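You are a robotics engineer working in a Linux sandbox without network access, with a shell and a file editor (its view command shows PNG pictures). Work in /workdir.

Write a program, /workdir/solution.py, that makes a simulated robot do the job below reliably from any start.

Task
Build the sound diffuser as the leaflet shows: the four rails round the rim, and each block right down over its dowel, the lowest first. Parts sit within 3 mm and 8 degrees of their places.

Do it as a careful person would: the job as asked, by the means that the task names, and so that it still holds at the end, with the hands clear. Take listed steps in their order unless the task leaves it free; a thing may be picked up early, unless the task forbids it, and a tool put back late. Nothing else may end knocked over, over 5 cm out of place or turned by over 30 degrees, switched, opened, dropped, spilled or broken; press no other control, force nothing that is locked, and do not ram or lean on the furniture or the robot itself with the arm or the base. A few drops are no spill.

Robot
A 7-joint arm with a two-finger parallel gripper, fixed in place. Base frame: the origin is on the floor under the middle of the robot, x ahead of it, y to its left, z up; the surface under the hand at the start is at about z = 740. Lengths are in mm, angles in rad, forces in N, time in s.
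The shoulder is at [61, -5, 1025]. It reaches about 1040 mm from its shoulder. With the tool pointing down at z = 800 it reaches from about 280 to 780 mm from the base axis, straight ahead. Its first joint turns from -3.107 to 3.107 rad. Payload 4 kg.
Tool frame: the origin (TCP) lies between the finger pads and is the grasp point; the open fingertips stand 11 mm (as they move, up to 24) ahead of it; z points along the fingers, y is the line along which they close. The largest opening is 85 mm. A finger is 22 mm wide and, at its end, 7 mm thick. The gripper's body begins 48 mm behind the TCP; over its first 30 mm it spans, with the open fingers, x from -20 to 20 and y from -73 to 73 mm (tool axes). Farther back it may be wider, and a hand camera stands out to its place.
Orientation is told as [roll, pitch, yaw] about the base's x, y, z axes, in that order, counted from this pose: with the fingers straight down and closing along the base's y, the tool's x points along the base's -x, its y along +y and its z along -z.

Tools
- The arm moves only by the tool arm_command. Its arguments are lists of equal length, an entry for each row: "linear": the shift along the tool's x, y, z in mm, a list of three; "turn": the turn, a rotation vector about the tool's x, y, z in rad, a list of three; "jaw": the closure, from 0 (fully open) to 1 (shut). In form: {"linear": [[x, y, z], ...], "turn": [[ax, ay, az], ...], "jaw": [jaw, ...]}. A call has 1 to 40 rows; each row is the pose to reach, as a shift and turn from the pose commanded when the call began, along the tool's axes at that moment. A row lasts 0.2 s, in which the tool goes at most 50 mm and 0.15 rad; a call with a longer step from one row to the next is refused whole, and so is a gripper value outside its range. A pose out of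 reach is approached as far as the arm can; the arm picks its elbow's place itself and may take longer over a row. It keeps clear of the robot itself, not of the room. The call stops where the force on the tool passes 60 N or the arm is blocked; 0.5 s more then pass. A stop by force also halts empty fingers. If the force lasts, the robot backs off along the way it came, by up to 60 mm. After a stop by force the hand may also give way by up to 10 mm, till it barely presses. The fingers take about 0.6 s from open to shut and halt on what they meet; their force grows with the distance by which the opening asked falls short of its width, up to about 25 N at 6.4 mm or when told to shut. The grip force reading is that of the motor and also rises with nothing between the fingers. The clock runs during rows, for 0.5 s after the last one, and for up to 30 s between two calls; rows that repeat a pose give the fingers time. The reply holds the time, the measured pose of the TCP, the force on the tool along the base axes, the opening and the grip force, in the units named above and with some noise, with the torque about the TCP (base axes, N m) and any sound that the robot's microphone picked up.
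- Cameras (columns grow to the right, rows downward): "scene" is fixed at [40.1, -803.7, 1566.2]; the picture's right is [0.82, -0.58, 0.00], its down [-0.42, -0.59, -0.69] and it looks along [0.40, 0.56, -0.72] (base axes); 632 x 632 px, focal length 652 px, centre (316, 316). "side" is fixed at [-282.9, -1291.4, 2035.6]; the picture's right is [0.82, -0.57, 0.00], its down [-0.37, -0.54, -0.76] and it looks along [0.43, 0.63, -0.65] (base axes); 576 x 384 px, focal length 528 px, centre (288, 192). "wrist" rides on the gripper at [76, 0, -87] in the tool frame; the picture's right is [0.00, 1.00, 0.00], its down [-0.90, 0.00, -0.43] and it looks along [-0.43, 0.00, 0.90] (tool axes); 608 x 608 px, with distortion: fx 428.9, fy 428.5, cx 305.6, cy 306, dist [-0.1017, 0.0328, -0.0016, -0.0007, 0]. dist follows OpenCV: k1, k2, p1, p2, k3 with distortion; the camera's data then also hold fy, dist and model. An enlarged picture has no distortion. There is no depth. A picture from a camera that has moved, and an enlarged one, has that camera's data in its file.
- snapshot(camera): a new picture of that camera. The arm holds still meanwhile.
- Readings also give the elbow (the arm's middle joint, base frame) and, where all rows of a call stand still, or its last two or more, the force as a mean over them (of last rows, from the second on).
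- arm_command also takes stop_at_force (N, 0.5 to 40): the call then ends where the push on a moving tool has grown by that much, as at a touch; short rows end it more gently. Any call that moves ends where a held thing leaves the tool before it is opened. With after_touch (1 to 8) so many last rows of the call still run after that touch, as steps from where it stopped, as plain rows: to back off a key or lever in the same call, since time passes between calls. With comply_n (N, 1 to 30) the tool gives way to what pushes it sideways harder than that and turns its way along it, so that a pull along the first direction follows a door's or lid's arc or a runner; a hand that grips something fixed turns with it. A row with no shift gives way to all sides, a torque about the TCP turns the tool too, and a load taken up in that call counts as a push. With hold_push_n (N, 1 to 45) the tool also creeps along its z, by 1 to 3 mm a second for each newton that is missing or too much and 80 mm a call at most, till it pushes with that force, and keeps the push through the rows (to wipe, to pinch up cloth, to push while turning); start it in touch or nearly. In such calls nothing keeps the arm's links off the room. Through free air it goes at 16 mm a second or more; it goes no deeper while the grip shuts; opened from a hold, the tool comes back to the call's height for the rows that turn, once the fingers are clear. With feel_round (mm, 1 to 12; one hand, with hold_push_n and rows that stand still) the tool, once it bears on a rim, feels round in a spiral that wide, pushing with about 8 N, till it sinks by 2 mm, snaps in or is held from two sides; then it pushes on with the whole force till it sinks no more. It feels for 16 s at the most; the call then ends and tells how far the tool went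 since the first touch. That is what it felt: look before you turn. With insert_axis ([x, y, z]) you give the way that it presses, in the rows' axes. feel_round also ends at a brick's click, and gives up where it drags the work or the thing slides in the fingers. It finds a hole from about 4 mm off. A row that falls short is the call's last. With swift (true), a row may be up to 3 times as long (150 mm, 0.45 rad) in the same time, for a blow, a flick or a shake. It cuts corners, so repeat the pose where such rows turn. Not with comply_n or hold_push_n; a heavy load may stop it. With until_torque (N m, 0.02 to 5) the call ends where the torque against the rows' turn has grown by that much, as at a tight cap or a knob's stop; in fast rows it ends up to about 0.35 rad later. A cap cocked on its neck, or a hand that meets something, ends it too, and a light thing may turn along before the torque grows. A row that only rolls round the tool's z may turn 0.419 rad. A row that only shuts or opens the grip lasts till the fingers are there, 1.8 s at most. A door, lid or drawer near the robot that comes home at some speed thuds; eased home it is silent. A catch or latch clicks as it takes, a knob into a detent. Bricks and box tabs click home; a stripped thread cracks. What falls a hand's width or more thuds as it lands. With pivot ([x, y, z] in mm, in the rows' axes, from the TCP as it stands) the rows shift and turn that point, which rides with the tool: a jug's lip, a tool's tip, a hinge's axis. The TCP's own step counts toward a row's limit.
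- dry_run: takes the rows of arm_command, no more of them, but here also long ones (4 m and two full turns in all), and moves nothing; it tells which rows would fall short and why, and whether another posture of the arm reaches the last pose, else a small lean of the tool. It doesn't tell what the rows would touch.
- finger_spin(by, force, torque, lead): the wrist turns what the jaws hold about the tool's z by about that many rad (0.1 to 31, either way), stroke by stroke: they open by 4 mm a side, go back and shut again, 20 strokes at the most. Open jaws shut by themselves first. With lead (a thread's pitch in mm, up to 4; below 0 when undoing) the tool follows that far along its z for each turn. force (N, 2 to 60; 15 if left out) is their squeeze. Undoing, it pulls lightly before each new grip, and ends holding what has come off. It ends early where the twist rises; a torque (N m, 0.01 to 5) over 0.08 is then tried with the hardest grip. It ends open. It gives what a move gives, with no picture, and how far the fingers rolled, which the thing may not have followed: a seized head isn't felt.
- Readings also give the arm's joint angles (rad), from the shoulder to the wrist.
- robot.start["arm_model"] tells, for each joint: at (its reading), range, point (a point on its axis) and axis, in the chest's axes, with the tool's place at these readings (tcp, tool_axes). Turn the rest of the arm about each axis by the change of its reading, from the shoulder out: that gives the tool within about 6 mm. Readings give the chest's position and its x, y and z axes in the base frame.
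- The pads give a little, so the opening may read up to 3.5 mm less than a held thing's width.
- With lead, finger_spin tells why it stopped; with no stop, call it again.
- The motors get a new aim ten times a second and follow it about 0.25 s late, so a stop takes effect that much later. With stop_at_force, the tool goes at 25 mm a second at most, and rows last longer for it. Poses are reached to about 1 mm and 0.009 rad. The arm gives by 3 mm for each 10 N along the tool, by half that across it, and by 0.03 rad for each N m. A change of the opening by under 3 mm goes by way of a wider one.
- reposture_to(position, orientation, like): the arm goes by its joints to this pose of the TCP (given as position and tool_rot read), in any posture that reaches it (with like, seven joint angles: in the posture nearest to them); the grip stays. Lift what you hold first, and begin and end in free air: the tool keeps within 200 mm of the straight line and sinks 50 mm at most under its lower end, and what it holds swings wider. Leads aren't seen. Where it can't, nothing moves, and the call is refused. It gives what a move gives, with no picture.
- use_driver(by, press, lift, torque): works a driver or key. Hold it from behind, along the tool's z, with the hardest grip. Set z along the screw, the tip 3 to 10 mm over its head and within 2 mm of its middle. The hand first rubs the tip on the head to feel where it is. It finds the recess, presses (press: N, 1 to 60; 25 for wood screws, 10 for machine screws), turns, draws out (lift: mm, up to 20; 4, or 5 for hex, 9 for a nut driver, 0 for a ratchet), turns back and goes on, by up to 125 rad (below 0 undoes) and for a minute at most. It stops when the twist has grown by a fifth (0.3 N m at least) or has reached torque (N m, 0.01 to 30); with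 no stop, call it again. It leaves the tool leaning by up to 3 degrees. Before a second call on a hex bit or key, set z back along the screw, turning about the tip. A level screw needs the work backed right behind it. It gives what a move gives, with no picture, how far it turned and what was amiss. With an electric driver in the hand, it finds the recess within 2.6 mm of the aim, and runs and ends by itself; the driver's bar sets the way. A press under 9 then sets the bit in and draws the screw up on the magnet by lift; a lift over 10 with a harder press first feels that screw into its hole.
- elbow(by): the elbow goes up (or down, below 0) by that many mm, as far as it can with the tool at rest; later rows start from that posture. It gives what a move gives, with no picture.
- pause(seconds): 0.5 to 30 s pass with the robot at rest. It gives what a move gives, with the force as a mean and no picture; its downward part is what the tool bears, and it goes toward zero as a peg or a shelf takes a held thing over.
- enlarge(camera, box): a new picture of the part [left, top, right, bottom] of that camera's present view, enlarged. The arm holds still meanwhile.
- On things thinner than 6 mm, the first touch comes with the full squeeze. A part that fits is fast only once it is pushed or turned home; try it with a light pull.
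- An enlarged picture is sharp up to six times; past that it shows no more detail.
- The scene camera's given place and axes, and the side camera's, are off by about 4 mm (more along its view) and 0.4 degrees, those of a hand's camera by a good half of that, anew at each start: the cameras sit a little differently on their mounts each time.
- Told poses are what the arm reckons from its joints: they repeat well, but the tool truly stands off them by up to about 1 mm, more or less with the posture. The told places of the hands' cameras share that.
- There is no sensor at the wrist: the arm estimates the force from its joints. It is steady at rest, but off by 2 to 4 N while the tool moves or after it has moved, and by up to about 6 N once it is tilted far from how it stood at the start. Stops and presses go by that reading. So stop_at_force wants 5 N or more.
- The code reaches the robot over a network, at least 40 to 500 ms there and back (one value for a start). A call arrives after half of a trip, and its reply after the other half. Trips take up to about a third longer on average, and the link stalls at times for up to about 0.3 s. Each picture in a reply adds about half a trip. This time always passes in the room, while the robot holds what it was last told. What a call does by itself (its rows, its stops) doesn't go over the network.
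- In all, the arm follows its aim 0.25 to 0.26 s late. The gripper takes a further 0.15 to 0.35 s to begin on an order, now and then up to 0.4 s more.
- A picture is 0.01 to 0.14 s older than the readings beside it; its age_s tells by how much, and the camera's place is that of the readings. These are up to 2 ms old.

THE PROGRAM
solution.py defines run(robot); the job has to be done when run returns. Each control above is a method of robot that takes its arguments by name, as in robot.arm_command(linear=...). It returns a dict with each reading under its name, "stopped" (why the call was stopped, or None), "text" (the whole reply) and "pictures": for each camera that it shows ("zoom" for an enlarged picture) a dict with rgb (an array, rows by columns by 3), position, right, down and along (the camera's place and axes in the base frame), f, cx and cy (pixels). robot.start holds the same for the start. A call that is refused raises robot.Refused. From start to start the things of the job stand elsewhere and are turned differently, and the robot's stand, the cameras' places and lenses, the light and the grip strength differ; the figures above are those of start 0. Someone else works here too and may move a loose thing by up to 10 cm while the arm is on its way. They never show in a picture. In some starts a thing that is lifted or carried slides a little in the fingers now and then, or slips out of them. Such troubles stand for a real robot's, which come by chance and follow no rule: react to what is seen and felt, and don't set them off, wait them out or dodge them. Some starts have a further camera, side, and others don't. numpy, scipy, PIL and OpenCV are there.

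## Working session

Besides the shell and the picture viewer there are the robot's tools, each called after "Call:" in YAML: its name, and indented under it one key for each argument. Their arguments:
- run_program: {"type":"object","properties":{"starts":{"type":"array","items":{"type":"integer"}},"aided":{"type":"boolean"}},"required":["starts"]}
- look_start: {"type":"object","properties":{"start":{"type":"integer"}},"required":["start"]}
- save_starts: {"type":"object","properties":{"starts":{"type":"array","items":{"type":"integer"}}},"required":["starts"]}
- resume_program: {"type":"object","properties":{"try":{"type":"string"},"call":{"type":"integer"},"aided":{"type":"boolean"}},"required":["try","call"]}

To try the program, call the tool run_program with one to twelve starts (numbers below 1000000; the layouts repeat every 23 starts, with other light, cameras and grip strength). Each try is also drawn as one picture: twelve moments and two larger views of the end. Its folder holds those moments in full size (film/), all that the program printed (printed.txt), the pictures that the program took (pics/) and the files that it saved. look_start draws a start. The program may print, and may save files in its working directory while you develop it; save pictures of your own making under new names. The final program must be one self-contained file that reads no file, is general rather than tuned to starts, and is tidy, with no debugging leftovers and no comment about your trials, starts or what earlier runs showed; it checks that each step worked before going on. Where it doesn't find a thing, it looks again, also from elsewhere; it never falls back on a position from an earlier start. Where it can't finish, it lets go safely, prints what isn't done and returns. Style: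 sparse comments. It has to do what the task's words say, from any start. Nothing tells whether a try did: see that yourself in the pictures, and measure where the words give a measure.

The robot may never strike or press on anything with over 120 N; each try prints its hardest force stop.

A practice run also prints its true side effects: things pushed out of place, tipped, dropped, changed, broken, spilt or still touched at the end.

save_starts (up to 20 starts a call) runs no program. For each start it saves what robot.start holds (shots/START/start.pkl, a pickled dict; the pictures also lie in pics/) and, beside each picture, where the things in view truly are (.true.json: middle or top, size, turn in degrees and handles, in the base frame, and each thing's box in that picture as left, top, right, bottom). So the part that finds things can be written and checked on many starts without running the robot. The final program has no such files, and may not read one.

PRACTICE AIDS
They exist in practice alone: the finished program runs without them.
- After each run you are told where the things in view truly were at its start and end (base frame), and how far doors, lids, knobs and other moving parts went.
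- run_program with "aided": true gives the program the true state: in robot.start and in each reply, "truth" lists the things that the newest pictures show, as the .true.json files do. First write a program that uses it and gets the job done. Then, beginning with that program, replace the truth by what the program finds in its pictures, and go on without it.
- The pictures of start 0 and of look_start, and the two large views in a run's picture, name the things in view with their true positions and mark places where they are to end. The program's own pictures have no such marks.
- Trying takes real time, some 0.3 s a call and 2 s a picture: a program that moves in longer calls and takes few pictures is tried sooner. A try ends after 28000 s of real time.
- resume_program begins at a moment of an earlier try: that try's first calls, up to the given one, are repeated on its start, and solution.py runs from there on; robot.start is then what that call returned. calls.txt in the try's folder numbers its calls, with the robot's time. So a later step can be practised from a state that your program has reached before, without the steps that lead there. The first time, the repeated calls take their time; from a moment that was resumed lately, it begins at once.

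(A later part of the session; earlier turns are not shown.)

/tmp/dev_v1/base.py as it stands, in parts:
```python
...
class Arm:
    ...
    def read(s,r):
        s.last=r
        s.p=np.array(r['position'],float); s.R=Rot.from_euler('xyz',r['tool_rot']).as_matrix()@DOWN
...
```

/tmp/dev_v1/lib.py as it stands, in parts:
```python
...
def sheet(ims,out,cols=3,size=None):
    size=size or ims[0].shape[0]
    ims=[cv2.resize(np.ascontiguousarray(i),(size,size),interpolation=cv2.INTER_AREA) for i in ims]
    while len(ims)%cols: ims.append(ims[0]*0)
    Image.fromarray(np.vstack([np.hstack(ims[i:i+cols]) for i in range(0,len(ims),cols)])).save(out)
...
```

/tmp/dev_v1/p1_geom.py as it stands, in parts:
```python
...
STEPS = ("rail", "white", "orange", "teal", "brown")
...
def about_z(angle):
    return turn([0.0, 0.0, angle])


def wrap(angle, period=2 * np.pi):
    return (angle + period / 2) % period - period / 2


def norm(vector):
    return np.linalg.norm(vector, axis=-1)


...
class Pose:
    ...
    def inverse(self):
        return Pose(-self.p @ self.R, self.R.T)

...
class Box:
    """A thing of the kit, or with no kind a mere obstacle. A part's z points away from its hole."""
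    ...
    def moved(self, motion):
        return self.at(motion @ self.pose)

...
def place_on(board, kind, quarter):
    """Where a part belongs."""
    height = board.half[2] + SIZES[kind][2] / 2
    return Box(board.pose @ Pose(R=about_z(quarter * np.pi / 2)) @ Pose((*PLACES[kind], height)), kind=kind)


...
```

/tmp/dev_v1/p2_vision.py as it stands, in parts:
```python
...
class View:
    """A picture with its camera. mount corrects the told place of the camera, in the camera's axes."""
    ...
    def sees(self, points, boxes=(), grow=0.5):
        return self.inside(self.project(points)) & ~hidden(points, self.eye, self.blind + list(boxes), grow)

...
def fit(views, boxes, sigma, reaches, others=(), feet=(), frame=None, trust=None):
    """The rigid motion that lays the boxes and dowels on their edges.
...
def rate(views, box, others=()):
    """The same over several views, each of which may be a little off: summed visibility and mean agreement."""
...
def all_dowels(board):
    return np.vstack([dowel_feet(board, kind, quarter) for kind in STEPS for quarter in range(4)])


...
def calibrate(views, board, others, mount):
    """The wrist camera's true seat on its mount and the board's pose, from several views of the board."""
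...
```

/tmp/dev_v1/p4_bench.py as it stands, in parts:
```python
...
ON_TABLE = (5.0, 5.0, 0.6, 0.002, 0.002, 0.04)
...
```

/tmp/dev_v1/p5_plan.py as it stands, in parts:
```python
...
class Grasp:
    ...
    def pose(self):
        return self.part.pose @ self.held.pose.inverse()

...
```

Call:
run_program:
  starts: [129,135]

```text
start 129: the program ran to its end; ended at 927 s after 467 calls; force stops 0; side effects: none; picture: runs/023_start129/film.png
truly, at the start (base frame, mm): dowel board middle [559.0, -169.0, 755.0], turned -94.0 degrees; frame rail middle [478.0, -705.0, 751.0], turned -15.0 degrees; frame rail middle [607.0, -560.0, 751.0], turned -7.0 degrees; frame rail middle [643.0, 207.0, 751.0], turned -3.0 degrees; frame rail middle [688.0, 319.0, 751.0], turned 143.0 degrees; white block middle [373.0, -327.0, 752.0], turned -60.0 degrees; white block middle [537.0, -408.0, 752.0], turned -70.0 degrees; white block middle [364.0, -88.0, 752.0], turned -112.0 degrees; white block middle [427.0, -517.0, 752.0], turned 117.0 degrees; orange block middle [565.0, -1.0, 765.0], turned -69.0 degrees; orange block middle [567.0, -336.0, 765.0], turned -19.0 degrees; orange block middle [492.0, 86.0, 765.0], turned -92.0 degrees; orange block middle [414.0, 19.0, 765.0], turned 146.0 degrees; teal block middle [675.0, -322.0, 777.0], turned -80.0 degrees; teal block middle [627.0, -1.0, 777.0], turned -146.0 degrees; teal block middle [617.0, -441.0, 777.0], turned 6.0 degrees
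truly, at the end (base frame, mm): dowel board middle [559.0, -169.0, 755.0], turned -94.0 degrees; frame rail middle [556.0, -71.0, 771.0], turned -4.0 degrees; frame rail middle [563.0, -268.0, 771.0], turned 176.0 degrees; frame rail middle [658.0, -166.0, 771.0], turned 86.0 degrees; frame rail middle [461.0, -173.0, 771.0], turned 86.0 degrees; white block middle [594.0, -172.0, 772.0], turned -4.0 degrees; white block middle [557.0, -204.0, 772.0], turned -94.0 degrees; white block middle [562.0, -135.0, 772.0], turned -4.0 degrees; white block middle [525.0, -167.0, 772.0], turned 86.0 degrees; orange block middle [522.0, -202.0, 785.0], turned 175.0 degrees; orange block middle [527.0, -132.0, 785.0], turned 86.0 degrees; orange block middle [597.0, -136.0, 785.0], turned -4.0 degrees; orange block middle [592.0, -206.0, 785.0], turned 86.0 degrees; teal block middle [485.0, -234.0, 797.0], turned -94.0 degrees; teal block middle [634.0, -104.0, 797.0], turned -93.0 degrees; teal block middle [494.0, -95.0, 797.0], turned 176.0 degrees
All 20 parts are seated.

start 135: the program ran to its end; ended at 1285 s after 628 calls; force stops 0; side effects: none; picture: runs/023_start135/film.png
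truly, at the start (base frame, mm): dowel board middle [447.0, -418.0, 755.0], turned -135.0 degrees; frame rail middle [147.0, -717.0, 751.0], turned -52.0 degrees; frame rail middle [147.0, -632.0, 751.0], turned 133.0 degrees; frame rail middle [712.0, -140.0, 751.0], turned -46.0 degrees; frame rail middle [733.0, -63.0, 751.0], turned -61.0 degrees; white block middle [293.0, -323.0, 752.0], turned -127.0 degrees; white block middle [189.0, -519.0, 752.0], turned -112.0 degrees; white block middle [389.0, -226.0, 752.0], turned 97.0 degrees; white block middle [158.0, -471.0, 752.0], turned -138.0 degrees; orange block middle [442.0, -157.0, 765.0], turned -143.0 degrees; orange block middle [345.0, -523.0, 765.0], turned -56.0 degrees; orange block middle [645.0, -240.0, 765.0], turned -126.0 degrees; orange block middle [474.0, -104.0, 765.0], turned -137.0 degrees; teal block middle [252.0, -590.0, 777.0], turned -136.0 degrees; teal block middle [564.0, -278.0, 777.0], turned -148.0 degrees; teal block middle [272.0, -711.0, 777.0], turned -141.0 degrees
truly, at the end (base frame, mm): dowel board middle [447.0, -418.0, 755.0], turned -135.0 degrees; frame rail middle [370.0, -356.0, 771.0], turned 45.0 degrees; frame rail middle [523.0, -481.0, 771.0], turned -135.0 degrees; frame rail middle [509.0, -342.0, 771.0], turned 135.0 degrees; frame rail middle [384.0, -495.0, 771.0], turned -45.0 degrees; white block middle [422.0, -443.0, 772.0], turned 135.0 degrees; white block middle [421.0, -393.0, 772.0], turned -45.0 degrees; white block middle [471.0, -394.0, 772.0], turned -135.0 degrees; white block middle [471.0, -443.0, 772.0], turned -45.0 degrees; orange block middle [447.0, -468.0, 785.0], turned 135.0 degrees; orange block middle [397.0, -418.0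, 785.0], turned 135.0 degrees; orange block middle [447.0, -369.0, 785.0], turned -45.0 degrees; orange block middle [496.0, -418.0, 785.0], turned -134.0 degrees; teal block middle [546.0, -419.0, 797.0], turned -45.0 degrees; teal block middle [447.0, -518.0, 797.0], turned -135.0 degrees; teal block middle [348.0, -418.0, 797.0], turned 135.0 degrees
Setback with 1 parts seated: the part did not come up in the fingers.
Setback with 4 parts seated: the hand was stopped on its way.
Setback with 9 parts seated: the hand was stopped on its way.
Setback with 14 parts seated: the hand was stopped as it rose.
Setback with 14 parts seated: the hand was stopped on its way.
All 20 parts are seated.
```

```bash
cd /workdir; md5sum solution.py; ls runs/023_start135 runs/023_start135/film; ls runs/023_start135/pics | wc -l; grep -v "arm_command$\|snapshot$" runs/023_start135/calls.txt | cut -c1-200 | head -70
```

```text
fba6be32141b750b5c842df150302624  solution.py
runs/023_start135:
calls.txt
film
film.png
pics
printed.txt
solution.py

runs/023_start135/film:
00_0s.png
01_45s.png
02_91s.png
03_148s.png
04_216s.png
05_304s.png
06_432s.png
07_598s.png
08_778s.png
09_959s.png
10_1124s.png
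11_1285s.png
384
2 3.6 s reposture_to
13 17.7 s elbow
31 56.2 s elbow
34 61.7 s elbow
75 153.7 s elbow
86 179.8 s elbow
98 204.8 s elbow
130 272.6 s elbow
150 313.2 s elbow
157 325.1 s elbow
162 335.0 s elbow
165 341.2 s elbow
168 344.6 s elbow
194 398.3 s elbow
286 571.9 s elbow
293 587.1 s elbow
300 599.2 s elbow
303 606.1 s elbow
343 686.3 s elbow
363 725.1 s elbow
422 840.7 s elbow
438 869.6 s reposture_to
450 894.8 s elbow
470 950.8 s elbow
487 987.8 s elbow
490 993.3 s elbow
499 1012.0 s elbow
511 1042.5 s elbow
519 1062.6 s elbow
529 1080.0 s elbow
549 1119.3 s elbow
598 1224.2 s elbow
625 1278.1 s elbow
```

View /workdir/runs/023_start135/film.png

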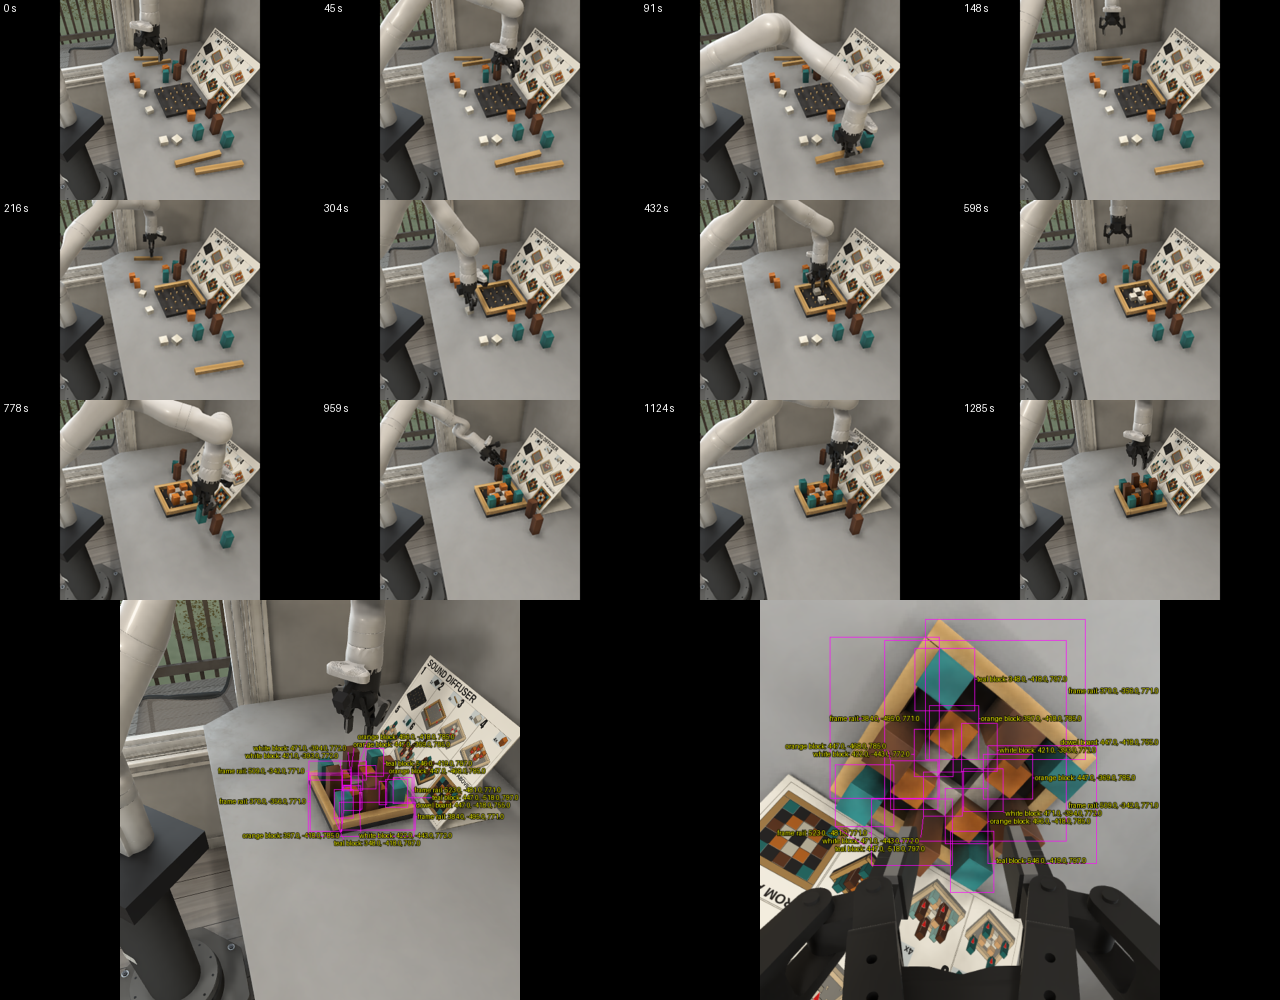

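View /workdir/runs/023_start129/film.png

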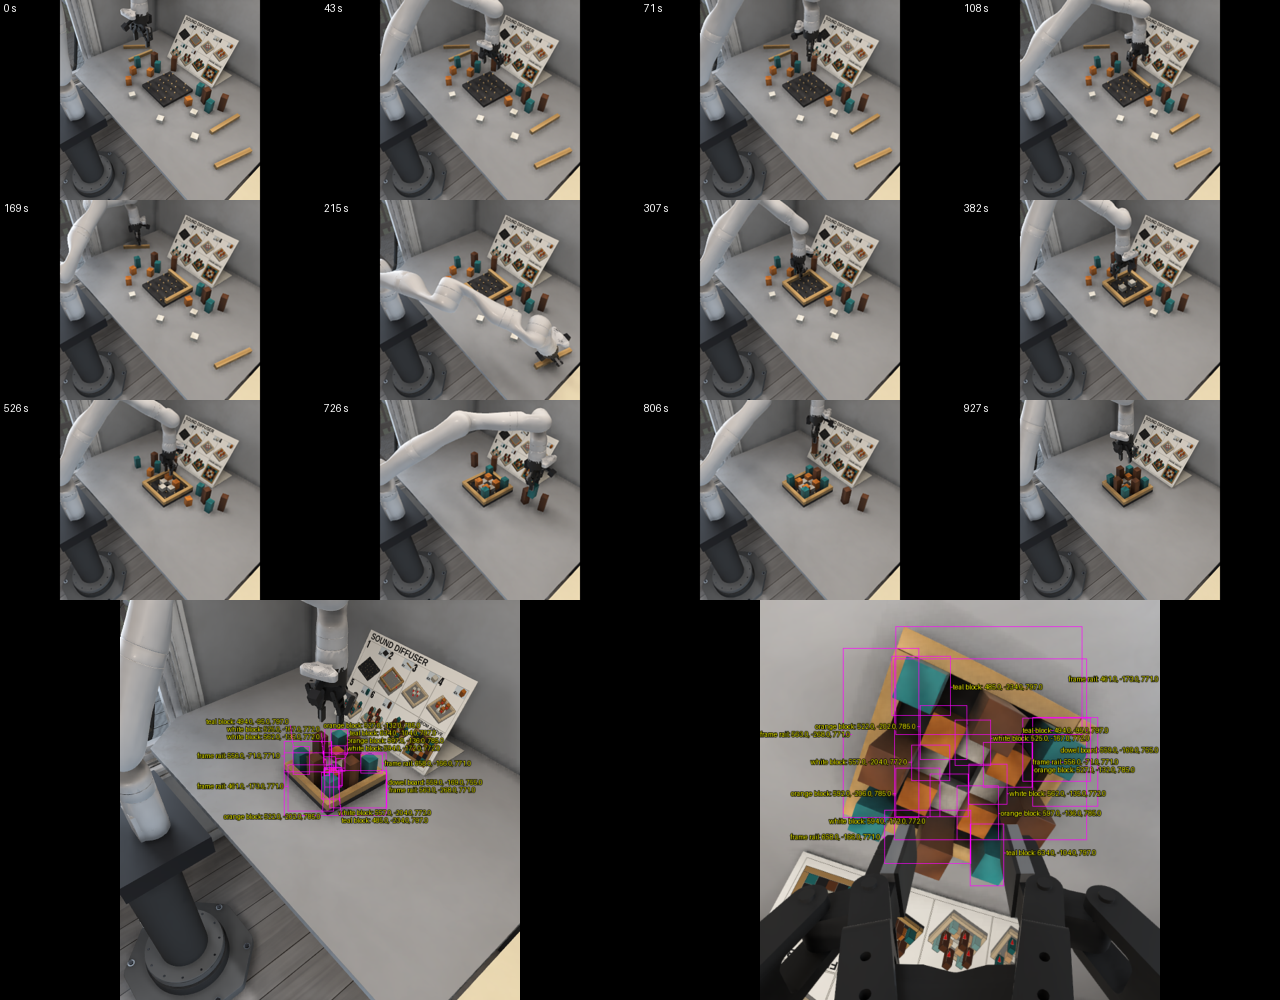

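```bash
cd /workdir; ls runs/023_start135/pics | head -4; sed -n 395,440p runs/023_start135/calls.txt | tr '\n' ';'; echo; cat runs/023_start135/pics/010_wrist.json 2>/dev/null | head -c 600; ls runs/023_start135/pics | tail -3
```

```text
000_scene.json
000_scene.png
000_side.json
000_side.png
395 785.1 s snapshot;396 793.7 s arm_command;397 793.8 s snapshot;398 796.1 s arm_command;399 798.2 s arm_command;400 798.3 s snapshot;401 800.7 s arm_command;402 803.1 s arm_command;403 803.2 s snapshot;404 805.4 s arm_command;405 806.9 s arm_command;406 807.0 s snapshot;407 810.3 s arm_command;408 811.9 s arm_command;409 813.6 s arm_command;410 815.5 s arm_command;411 816.7 s arm_command;412 817.6 s arm_command;413 819.8 s arm_command;414 823.9 s arm_command;415 824.0 s snapshot;416 827.7 s arm_command;417 828.0 s snapshot;418 832.4 s arm_command;419 832.5 s snapshot;420 836.3 s arm_command;421 836.5 s snapshot;422 840.7 s elbow;423 846.4 s arm_command;424 847.8 s arm_command;425 847.9 s snapshot;426 850.0 s arm_command;427 851.5 s arm_command;428 851.6 s snapshot;429 854.9 s arm_command;430 856.5 s arm_command;431 858.2 s arm_command;432 859.8 s arm_command;433 860.6 s arm_command;434 861.8 s arm_command;435 862.7 s arm_command;436 864.5 s arm_command;437 867.9 s arm_command;438 869.6 s reposture_to;439 870.8 s arm_command;440 871.6 s arm_command;
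681_wrist.png
684_wrist.json
684_wrist.png
```

```bash
cd /workdir; cat > dev/tile.py <<'E'
import sys,glob,cv2,numpy as np
d='/workdir/runs/'+sys.argv[1]
calls=[l.split() for l in open(d+'/calls.txt')]
snaps=[int(c[0]) for c in calls if c[3]=='snapshot']
pics=[p for p in sorted(glob.glob(d+'/pics/*.png')) if not p.split('/')[-1].startswith('000')]
print(len(snaps),len(pics))
ims=[]
for rng in sys.argv[2:]:
    a,b=map(int,rng.split('-'))
    for n,p in zip(snaps,pics):
        if a<=n<=b:
            im=cv2.resize(cv2.imread(p),(304,304),interpolation=cv2.INTER_AREA); cv2.putText(im,str(n),(4,20),0,.7,(0,255,255),2); ims.append(im)
while len(ims)%5: ims.append(ims[0]*0)
cv2.imwrite('/workdir/view/m1.png',np.vstack([np.hstack(ims[i:i+5]) for i in range(0,len(ims),5)]))
E
python3 dev/tile.py 023_start135 403-475
```

```text
189 189
```

View /workdir/view/m1.png

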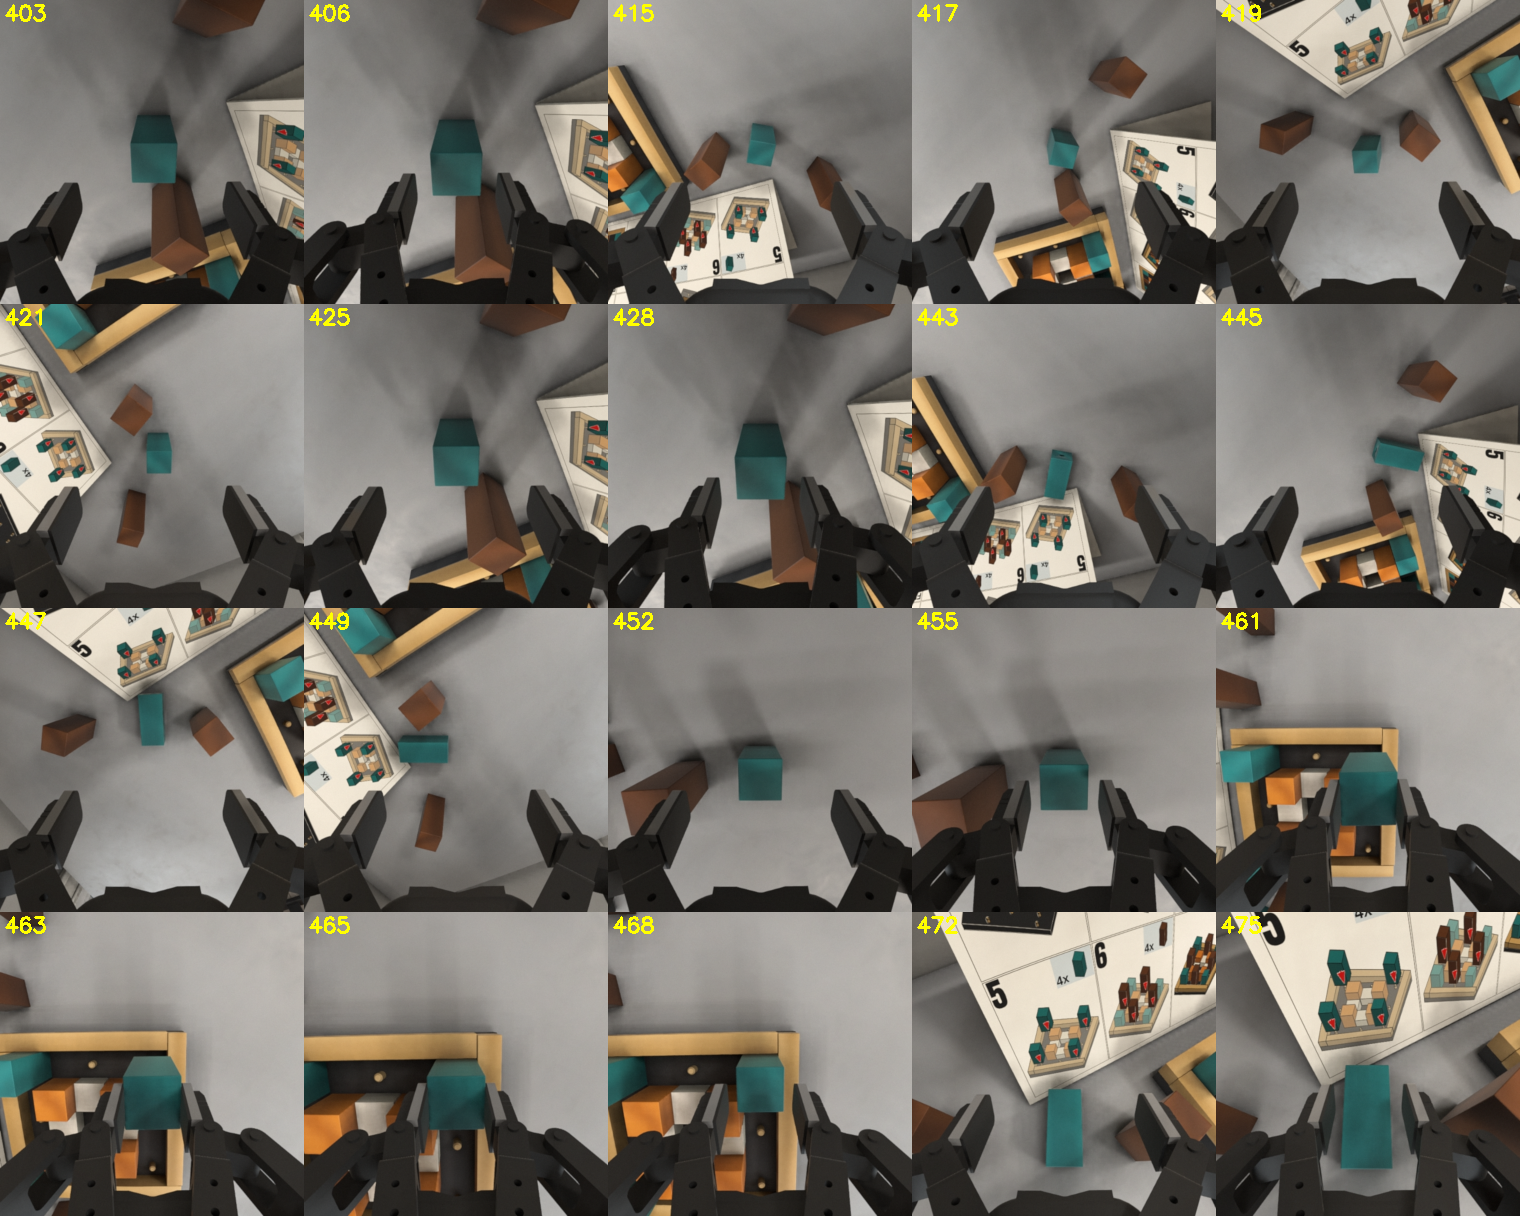

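Call:
run_program:
  starts: [117,120,123,125]

```text
start 117: the program ran to its end; ended at 961 s after 445 calls; force stops 0; side effects: none; picture: runs/024_start117/film.png
truly, at the start (base frame, mm): dowel board middle [641.0, -129.0, 755.0], turned -85.0 degrees; frame rail middle [418.0, -541.0, 751.0], turned 61.0 degrees; frame rail middle [606.0, -492.0, 751.0], turned -6.0 degrees; frame rail middle [587.0, 245.0, 751.0], turned -5.0 degrees; frame rail middle [531.0, 311.0, 751.0], turned -7.0 degrees; white block middle [481.0, -253.0, 752.0], turned -118.0 degrees; white block middle [441.0, -360.0, 752.0], turned -82.0 degrees; white block middle [410.0, -96.0, 752.0], turned -48.0 degrees; white block middle [537.0, -353.0, 752.0], turned 26.0 degrees; orange block middle [453.0, 110.0, 765.0], turned -120.0 degrees; orange block middle [613.0, -291.0, 765.0], turned -49.0 degrees; orange block middle [597.0, 108.0, 765.0], turned -103.0 degrees; orange block middle [476.0, 173.0, 765.0], turned -89.0 degrees; teal block middle [607.0, -352.0, 777.0], turned -105.0 degrees; teal block middle [616.0, 32.0, 777.0], turned -112.0 degrees; teal block middle [620.0, -439.0, 777.0], turned -90.0 degrees
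truly, at the end (base frame, mm): dowel board middle [641.0, -129.0, 755.0], turned -85.0 degrees; frame rail middle [738.0, -110.0, 771.0], turned 95.0 degrees; frame rail middle [622.0, -33.0, 771.0], turned -175.0 degrees; frame rail middle [660.0, -226.0, 771.0], turned -175.0 degrees; frame rail middle [545.0, -148.0, 771.0], turned 96.0 degrees; white block middle [676.0, -126.0, 772.0], turned -84.0 degrees; white block middle [645.0, -164.0, 772.0], turned -85.0 degrees; white block middle [607.0, -132.0, 772.0], turned -84.0 degrees; white block middle [638.0, -94.0, 772.0], turned 96.0 degrees; orange block middle [680.0, -161.0, 785.0], turned -175.0 degrees; orange block middle [603.0, -98.0, 785.0], turned 95.0 degrees; orange block middle [610.0, -167.0, 785.0], turned 96.0 degrees; orange block middle [672.0, -91.0, 785.0], turned 8.0 degrees; teal block middle [578.0, -205.0, 797.0], turned -174.0 degrees; teal block middle [717.0, -192.0, 797.0], turned -84.0 degrees; teal block middle [565.0, -66.0, 797.0], turned 96.0 degrees
All 20 parts are seated.

start 120: the program ran to its end; ended at 871 s after 448 calls; force stops 0; side effects: none; picture: runs/024_start120/film.png
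truly, at the start (base frame, mm): dowel board middle [573.0, -132.0, 755.0], turned -93.0 degrees; frame rail middle [585.0, -626.0, 751.0], turned -64.0 degrees; frame rail middle [551.0, -497.0, 751.0], turned 1.0 degrees; frame rail middle [593.0, 254.0, 751.0], turned -2.0 degrees; frame rail middle [656.0, 319.0, 751.0], turned 3.0 degrees; white block middle [408.0, -209.0, 752.0], turned -125.0 degrees; white block middle [476.0, -365.0, 752.0], turned -133.0 degrees; white block middle [512.0, 38.0, 752.0], turned 27.0 degrees; white block middle [407.0, -455.0, 752.0], turned -116.0 degrees; orange block middle [351.0, 0.0, 765.0], turned -101.0 degrees; orange block middle [548.0, -286.0, 765.0], turned -38.0 degrees; orange block middle [437.0, 104.0, 765.0], turned -117.0 degrees; orange block middle [417.0, 202.0, 765.0], turned -73.0 degrees; teal block middle [594.0, -372.0, 777.0], turned -66.0 degrees; teal block middle [575.0, 57.0, 777.0], turned -164.0 degrees; teal block middle [558.0, -436.0, 777.0], turned -78.0 degrees
truly, at the end (base frame, mm): dowel board middle [573.0, -132.0, 755.0], turned -93.0 degrees; frame rail middle [474.0, -138.0, 771.0], turned 87.0 degrees; frame rail middle [568.0, -34.0, 771.0], turned 177.0 degrees; frame rail middle [671.0, -127.0, 771.0], turned 87.0 degrees; frame rail middle [578.0, -231.0, 771.0], turned 177.0 degrees; white block middle [538.0, -130.0, 772.0], turned 177.0 degrees; white block middle [571.0, -167.0, 772.0], turned 177.0 degrees; white block middle [607.0, -134.0, 772.0], turned -3.0 degrees; white block middle [575.0, -98.0, 772.0], turned -3.0 degrees; orange block middle [606.0, -169.0, 785.0], turned 176.0 degrees; orange block middle [540.0, -96.0, 785.0], turned -1.0 degrees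; orange block middle [610.0, -99.0, 785.0], turned -93.0 degrees; orange block middle [536.0, -165.0, 785.0], turned -94.0 degrees; teal block middle [500.0, -199.0, 797.0], turned -93.0 degrees; teal block middle [639.0, -205.0, 797.0], turned -93.0 degrees; teal block middle [506.0, -59.0, 797.0], turned 87.0 degrees
All 20 parts are seated.

start 123: the program ran to its end; ended at 984 s after 461 calls; force stops 0; side effects: none; picture: runs/024_start123/film.png
truly, at the start (base frame, mm): dowel board middle [648.0, -76.0, 755.0], turned -99.0 degrees; frame rail middle [454.0, -564.0, 751.0], turned 33.0 degrees; frame rail middle [523.0, -468.0, 751.0], turned 5.0 degrees; frame rail middle [679.0, 298.0, 751.0], turned 8.0 degrees; frame rail middle [491.0, 376.0, 751.0], turned 1.0 degrees; white block middle [432.0, -201.0, 752.0], turned -106.0 degrees; white block middle [499.0, -340.0, 752.0], turned -73.0 degrees; white block middle [483.0, 42.0, 752.0], turned 176.0 degrees; white block middle [569.0, -350.0, 752.0], turned -64.0 degrees; orange block middle [534.0, 129.0, 765.0], turned -62.0 degrees; orange block middle [589.0, -253.0, 765.0], turned -71.0 degrees; orange block middle [558.0, 195.0, 765.0], turned -94.0 degrees; orange block middle [472.0, 278.0, 765.0], turned -2.0 degrees; teal block middle [656.0, -281.0, 777.0], turned -80.0 degrees; teal block middle [592.0, 91.0, 777.0], turned -97.0 degrees; teal block middle [627.0, -380.0, 777.0], turned -97.0 degrees
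truly, at the end (base frame, mm): dowel board middle [648.0, -76.0, 755.0], turned -99.0 degrees; frame rail middle [642.0, -174.0, 771.0], turned -9.0 degrees; frame rail middle [746.0, -82.0, 771.0], turned -99.0 degrees; frame rail middle [550.0, -70.0, 771.0], turned -99.0 degrees; frame rail middle [654.0, 23.0, 771.0], turned 171.0 degrees; white block middle [682.0, -82.0, 772.0], turned -99.0 degrees; white block middle [654.0, -42.0, 772.0], turned -9.0 degrees; white block middle [614.0, -70.0, 772.0], turned -9.0 degrees; white block middle [642.0, -110.0, 772.0], turned -100.0 degrees; orange block middle [688.0, -47.0, 785.0], turned 80.0 degrees; orange block middle [608.0, -105.0, 785.0], turned 171.0 degrees; orange block middle [619.0, -35.0, 785.0], turned -10.0 degrees; orange block middle [677.0, -116.0, 785.0], turned -8.0 degrees; teal block middle [591.0, 4.0, 797.0], turned -10.0 degrees; teal block middle [706.0, -156.0, 797.0], turned 171.0 degrees; teal block middle [567.0, -133.0, 797.0], turned 81.0 degrees
All 20 parts are seated.

start 125: the program ran to its end; ended at 1136 s after 459 calls; force stops 0; side effects: none; picture: runs/024_start125/film.png
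truly, at the start (base frame, mm): dowel board middle [629.0, 81.0, 755.0], turned -84.0 degrees; frame rail middle [601.0, -434.0, 751.0], turned -157.0 degrees; frame rail middle [568.0, -312.0, 751.0], turned 174.0 degrees; frame rail middle [613.0, 458.0, 751.0], turned 0.0 degrees; frame rail middle [535.0, 528.0, 751.0], turned 167.0 degrees; white block middle [601.0, -117.0, 752.0], turned -93.0 degrees; white block middle [464.0, -46.0, 752.0], turned -71.0 degrees; white block middle [589.0, 237.0, 752.0], turned -103.0 degrees; white block middle [611.0, -175.0, 752.0], turned -124.0 degrees; orange block middle [580.0, 312.0, 765.0], turned -64.0 degrees; orange block middle [708.0, -92.0, 765.0], turned 7.0 degrees; orange block middle [510.0, 287.0, 765.0], turned -54.0 degrees; orange block middle [462.0, 357.0, 765.0], turned -96.0 degrees; teal block middle [516.0, -123.0, 777.0], turned -94.0 degrees; teal block middle [649.0, 250.0, 777.0], turned 160.0 degrees; teal block middle [721.0, -199.0, 777.0], turned -92.0 degrees
truly, at the end (base frame, mm): dowel board middle [630.0, 81.0, 755.0], turned -84.0 degrees; frame rail middle [533.0, 62.0, 771.0], turned 96.0 degrees; frame rail middle [726.0, 101.0, 771.0], turned -84.0 degrees; frame rail middle [650.0, -15.0, 771.0], turned -174.0 degrees; frame rail middle [609.0, 178.0, 771.0], turned 6.0 degrees; white block middle [595.0, 77.0, 772.0], turned -84.0 degrees; white block middle [664.0, 85.0, 772.0], turned 5.0 degrees; white block middle [633.0, 46.0, 772.0], turned -174.0 degrees; white block middle [626.0, 116.0, 772.0], turned 6.0 degrees; orange block middle [592.0, 112.0, 785.0], turned 99.0 degrees; orange block middle [599.0, 43.0, 785.0], turned -82.0 degrees; orange block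 middle [661.0, 120.0, 785.0], turned 6.0 degrees; orange block middle [668.0, 50.0, 785.0], turned -174.0 degrees; teal block middle [706.0, 18.0, 797.0], turned -84.0 degrees; teal block middle [692.0, 158.0, 797.0], turned -174.0 degrees; teal block middle [553.0, 144.0, 797.0], turned 95.0 degrees
All 20 parts are seated.
```

```bash
cd /workdir; cat > dev/verify.py <<'E'
exec(open('/workdir/dev/lib.py').read())
def load(p):
    j=json.load(open(p[:-4]+'.json')); j['rgb']=np.array(Image.open(p).convert('RGB')); return j
ims=[]
for arg in sys.argv[1:]:
    name,x,y,deg=arg.split(',')
    d='/workdir/runs/'+name
    pics=[p for p in sorted(glob.glob(d+'/pics/*_wrist.png'),key=lambda p:int(p.split('/')[-1].split('_')[0]))]
    board=Box(Pose((float(x),float(y),750),about_z(np.radians(float(deg)))),kind='board')
    early=[View(load(p),Pose(),85.0) for p in pics[1:16]]
    early=[v for v in early if v.sees(all_dowels(board)).sum()>5]
    mount,board,ag=calibrate(early,board,[],Pose())
    parts={(k,q):place_on(board,k,q) for k in STEPS for q in range(4)}
    views=[View(load(p),mount,41.0,[board]+list(parts.values()),early[-1].grey) for p in pics[-4:]]
    base=[board]+[b for (k,q),b in parts.items() if k=='rail']
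    for v in views:
        m=fit([v],base,ON_TABLE,(3,1.6,1,.8),[b for (k,q),b in parts.items() if k!='rail'])
        v.pose=m.inverse()@v.pose
    out=[]
    for (k,q),b in parts.items():
        if k in('teal','brown'):
            others=[board]+[o for o in parts.values() if o is not b]
            f=b.moved(fit(views,[b],(2,2,4,0,0,.08),(3,1.5,.8),others))
            out.append((k,norm((f.p-b.p)[:2]),f.p[2]-b.p[2],np.degrees(wrap(f.pose.yaw-b.pose.yaw)),rate(views,f,others)[1]))
    print(name,'cal %.2f'%ag,' | '.join('%s xy%.1f z%+.1f %+.0fdeg q%.2f'%(o[0][0],*o[1:]) for o in out),flush=True)
    ims+=[v.rgb.astype(np.uint8) for v in views[:2]]
sheet(ims,'/workdir/view/m1.png',4,380)
E
python3 dev/verify.py 023_start129,559,-169,-94 023_start135,447,-418,-135 024_start117,641,-129,-85 024_start120,573,-132,-93 024_start123,648,-76,-99 024_start125,630,81,-84
```

```text
023_start129 cal 0.89 t xy0.4 z+0.1 -0deg q0.71 | t xy0.4 z+0.1 +0deg q0.84 | t xy0.5 z+0.2 -0deg q0.78 | t xy0.7 z+0.2 +0deg q0.62 | b xy0.5 z+0.2 -0deg q0.83 | b xy0.4 z+0.2 -0deg q0.81 | b xy0.3 z+0.2 -0deg q0.75 | b xy0.2 z+0.4 -0deg q0.83
023_start135 cal 0.90 t xy0.2 z-0.1 +0deg q0.81 | t xy0.6 z-0.0 -0deg q0.83 | t xy0.5 z+0.1 -0deg q0.70 | t xy0.7 z+0.2 -0deg q0.68 | b xy0.2 z+0.1 -0deg q0.80 | b xy0.3 z+0.2 -0deg q0.81 | b xy0.6 z+0.2 +0deg q0.80 | b xy0.5 z+0.6 -0deg q0.89
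024_start117 cal 0.79 t xy0.4 z+0.1 +0deg q0.67 | t xy0.4 z+0.2 +0deg q0.79 | t xy0.7 z+0.2 -0deg q0.78 | t xy0.6 z+0.2 -0deg q0.54 | b xy0.4 z+0.2 -0deg q0.80 | b xy0.3 z+0.3 +0deg q0.86 | b xy0.1 z+0.3 -0deg q0.81 | b xy0.1 z+0.4 +0deg q0.84
024_start120 cal 0.93 t xy0.4 z+0.1 -0deg q0.84 | t xy0.5 z+0.2 -0deg q0.88 | t xy0.4 z+0.4 -0deg q0.82 | t xy0.6 z+0.3 -0deg q0.64 | b xy0.5 z+0.3 -0deg q0.82 | b xy0.4 z-0.0 +0deg q0.86 | b xy0.2 z+0.3 -0deg q0.79 | b xy0.6 z+0.5 -0deg q0.86
024_start123 cal 0.92 t xy0.3 z-0.0 +0deg q0.91 | t xy0.4 z+0.1 -1deg q0.89 | t xy0.7 z+0.1 -0deg q0.75 | t xy0.3 z+0.1 +0deg q0.80 | b xy0.3 z-0.1 -0deg q0.82 | b xy0.1 z+0.3 +0deg q0.77 | b xy0.5 z+0.2 -0deg q0.81 | b xy0.5 z+0.2 +0deg q0.76
024_start125 cal 0.87 t xy0.2 z+0.2 +1deg q0.86 | t xy0.4 z+0.1 -0deg q0.88 | t xy0.5 z+0.2 -0deg q0.76 | t xy0.4 z+0.2 -0deg q0.73 | b xy0.4 z+0.3 +0deg q0.88 | b xy0.2 z+0.2 +0deg q0.82 | b xy0.1 z+0.2 +0deg q0.83 | b xy0.2 z-0.1 +0deg q0.84
```

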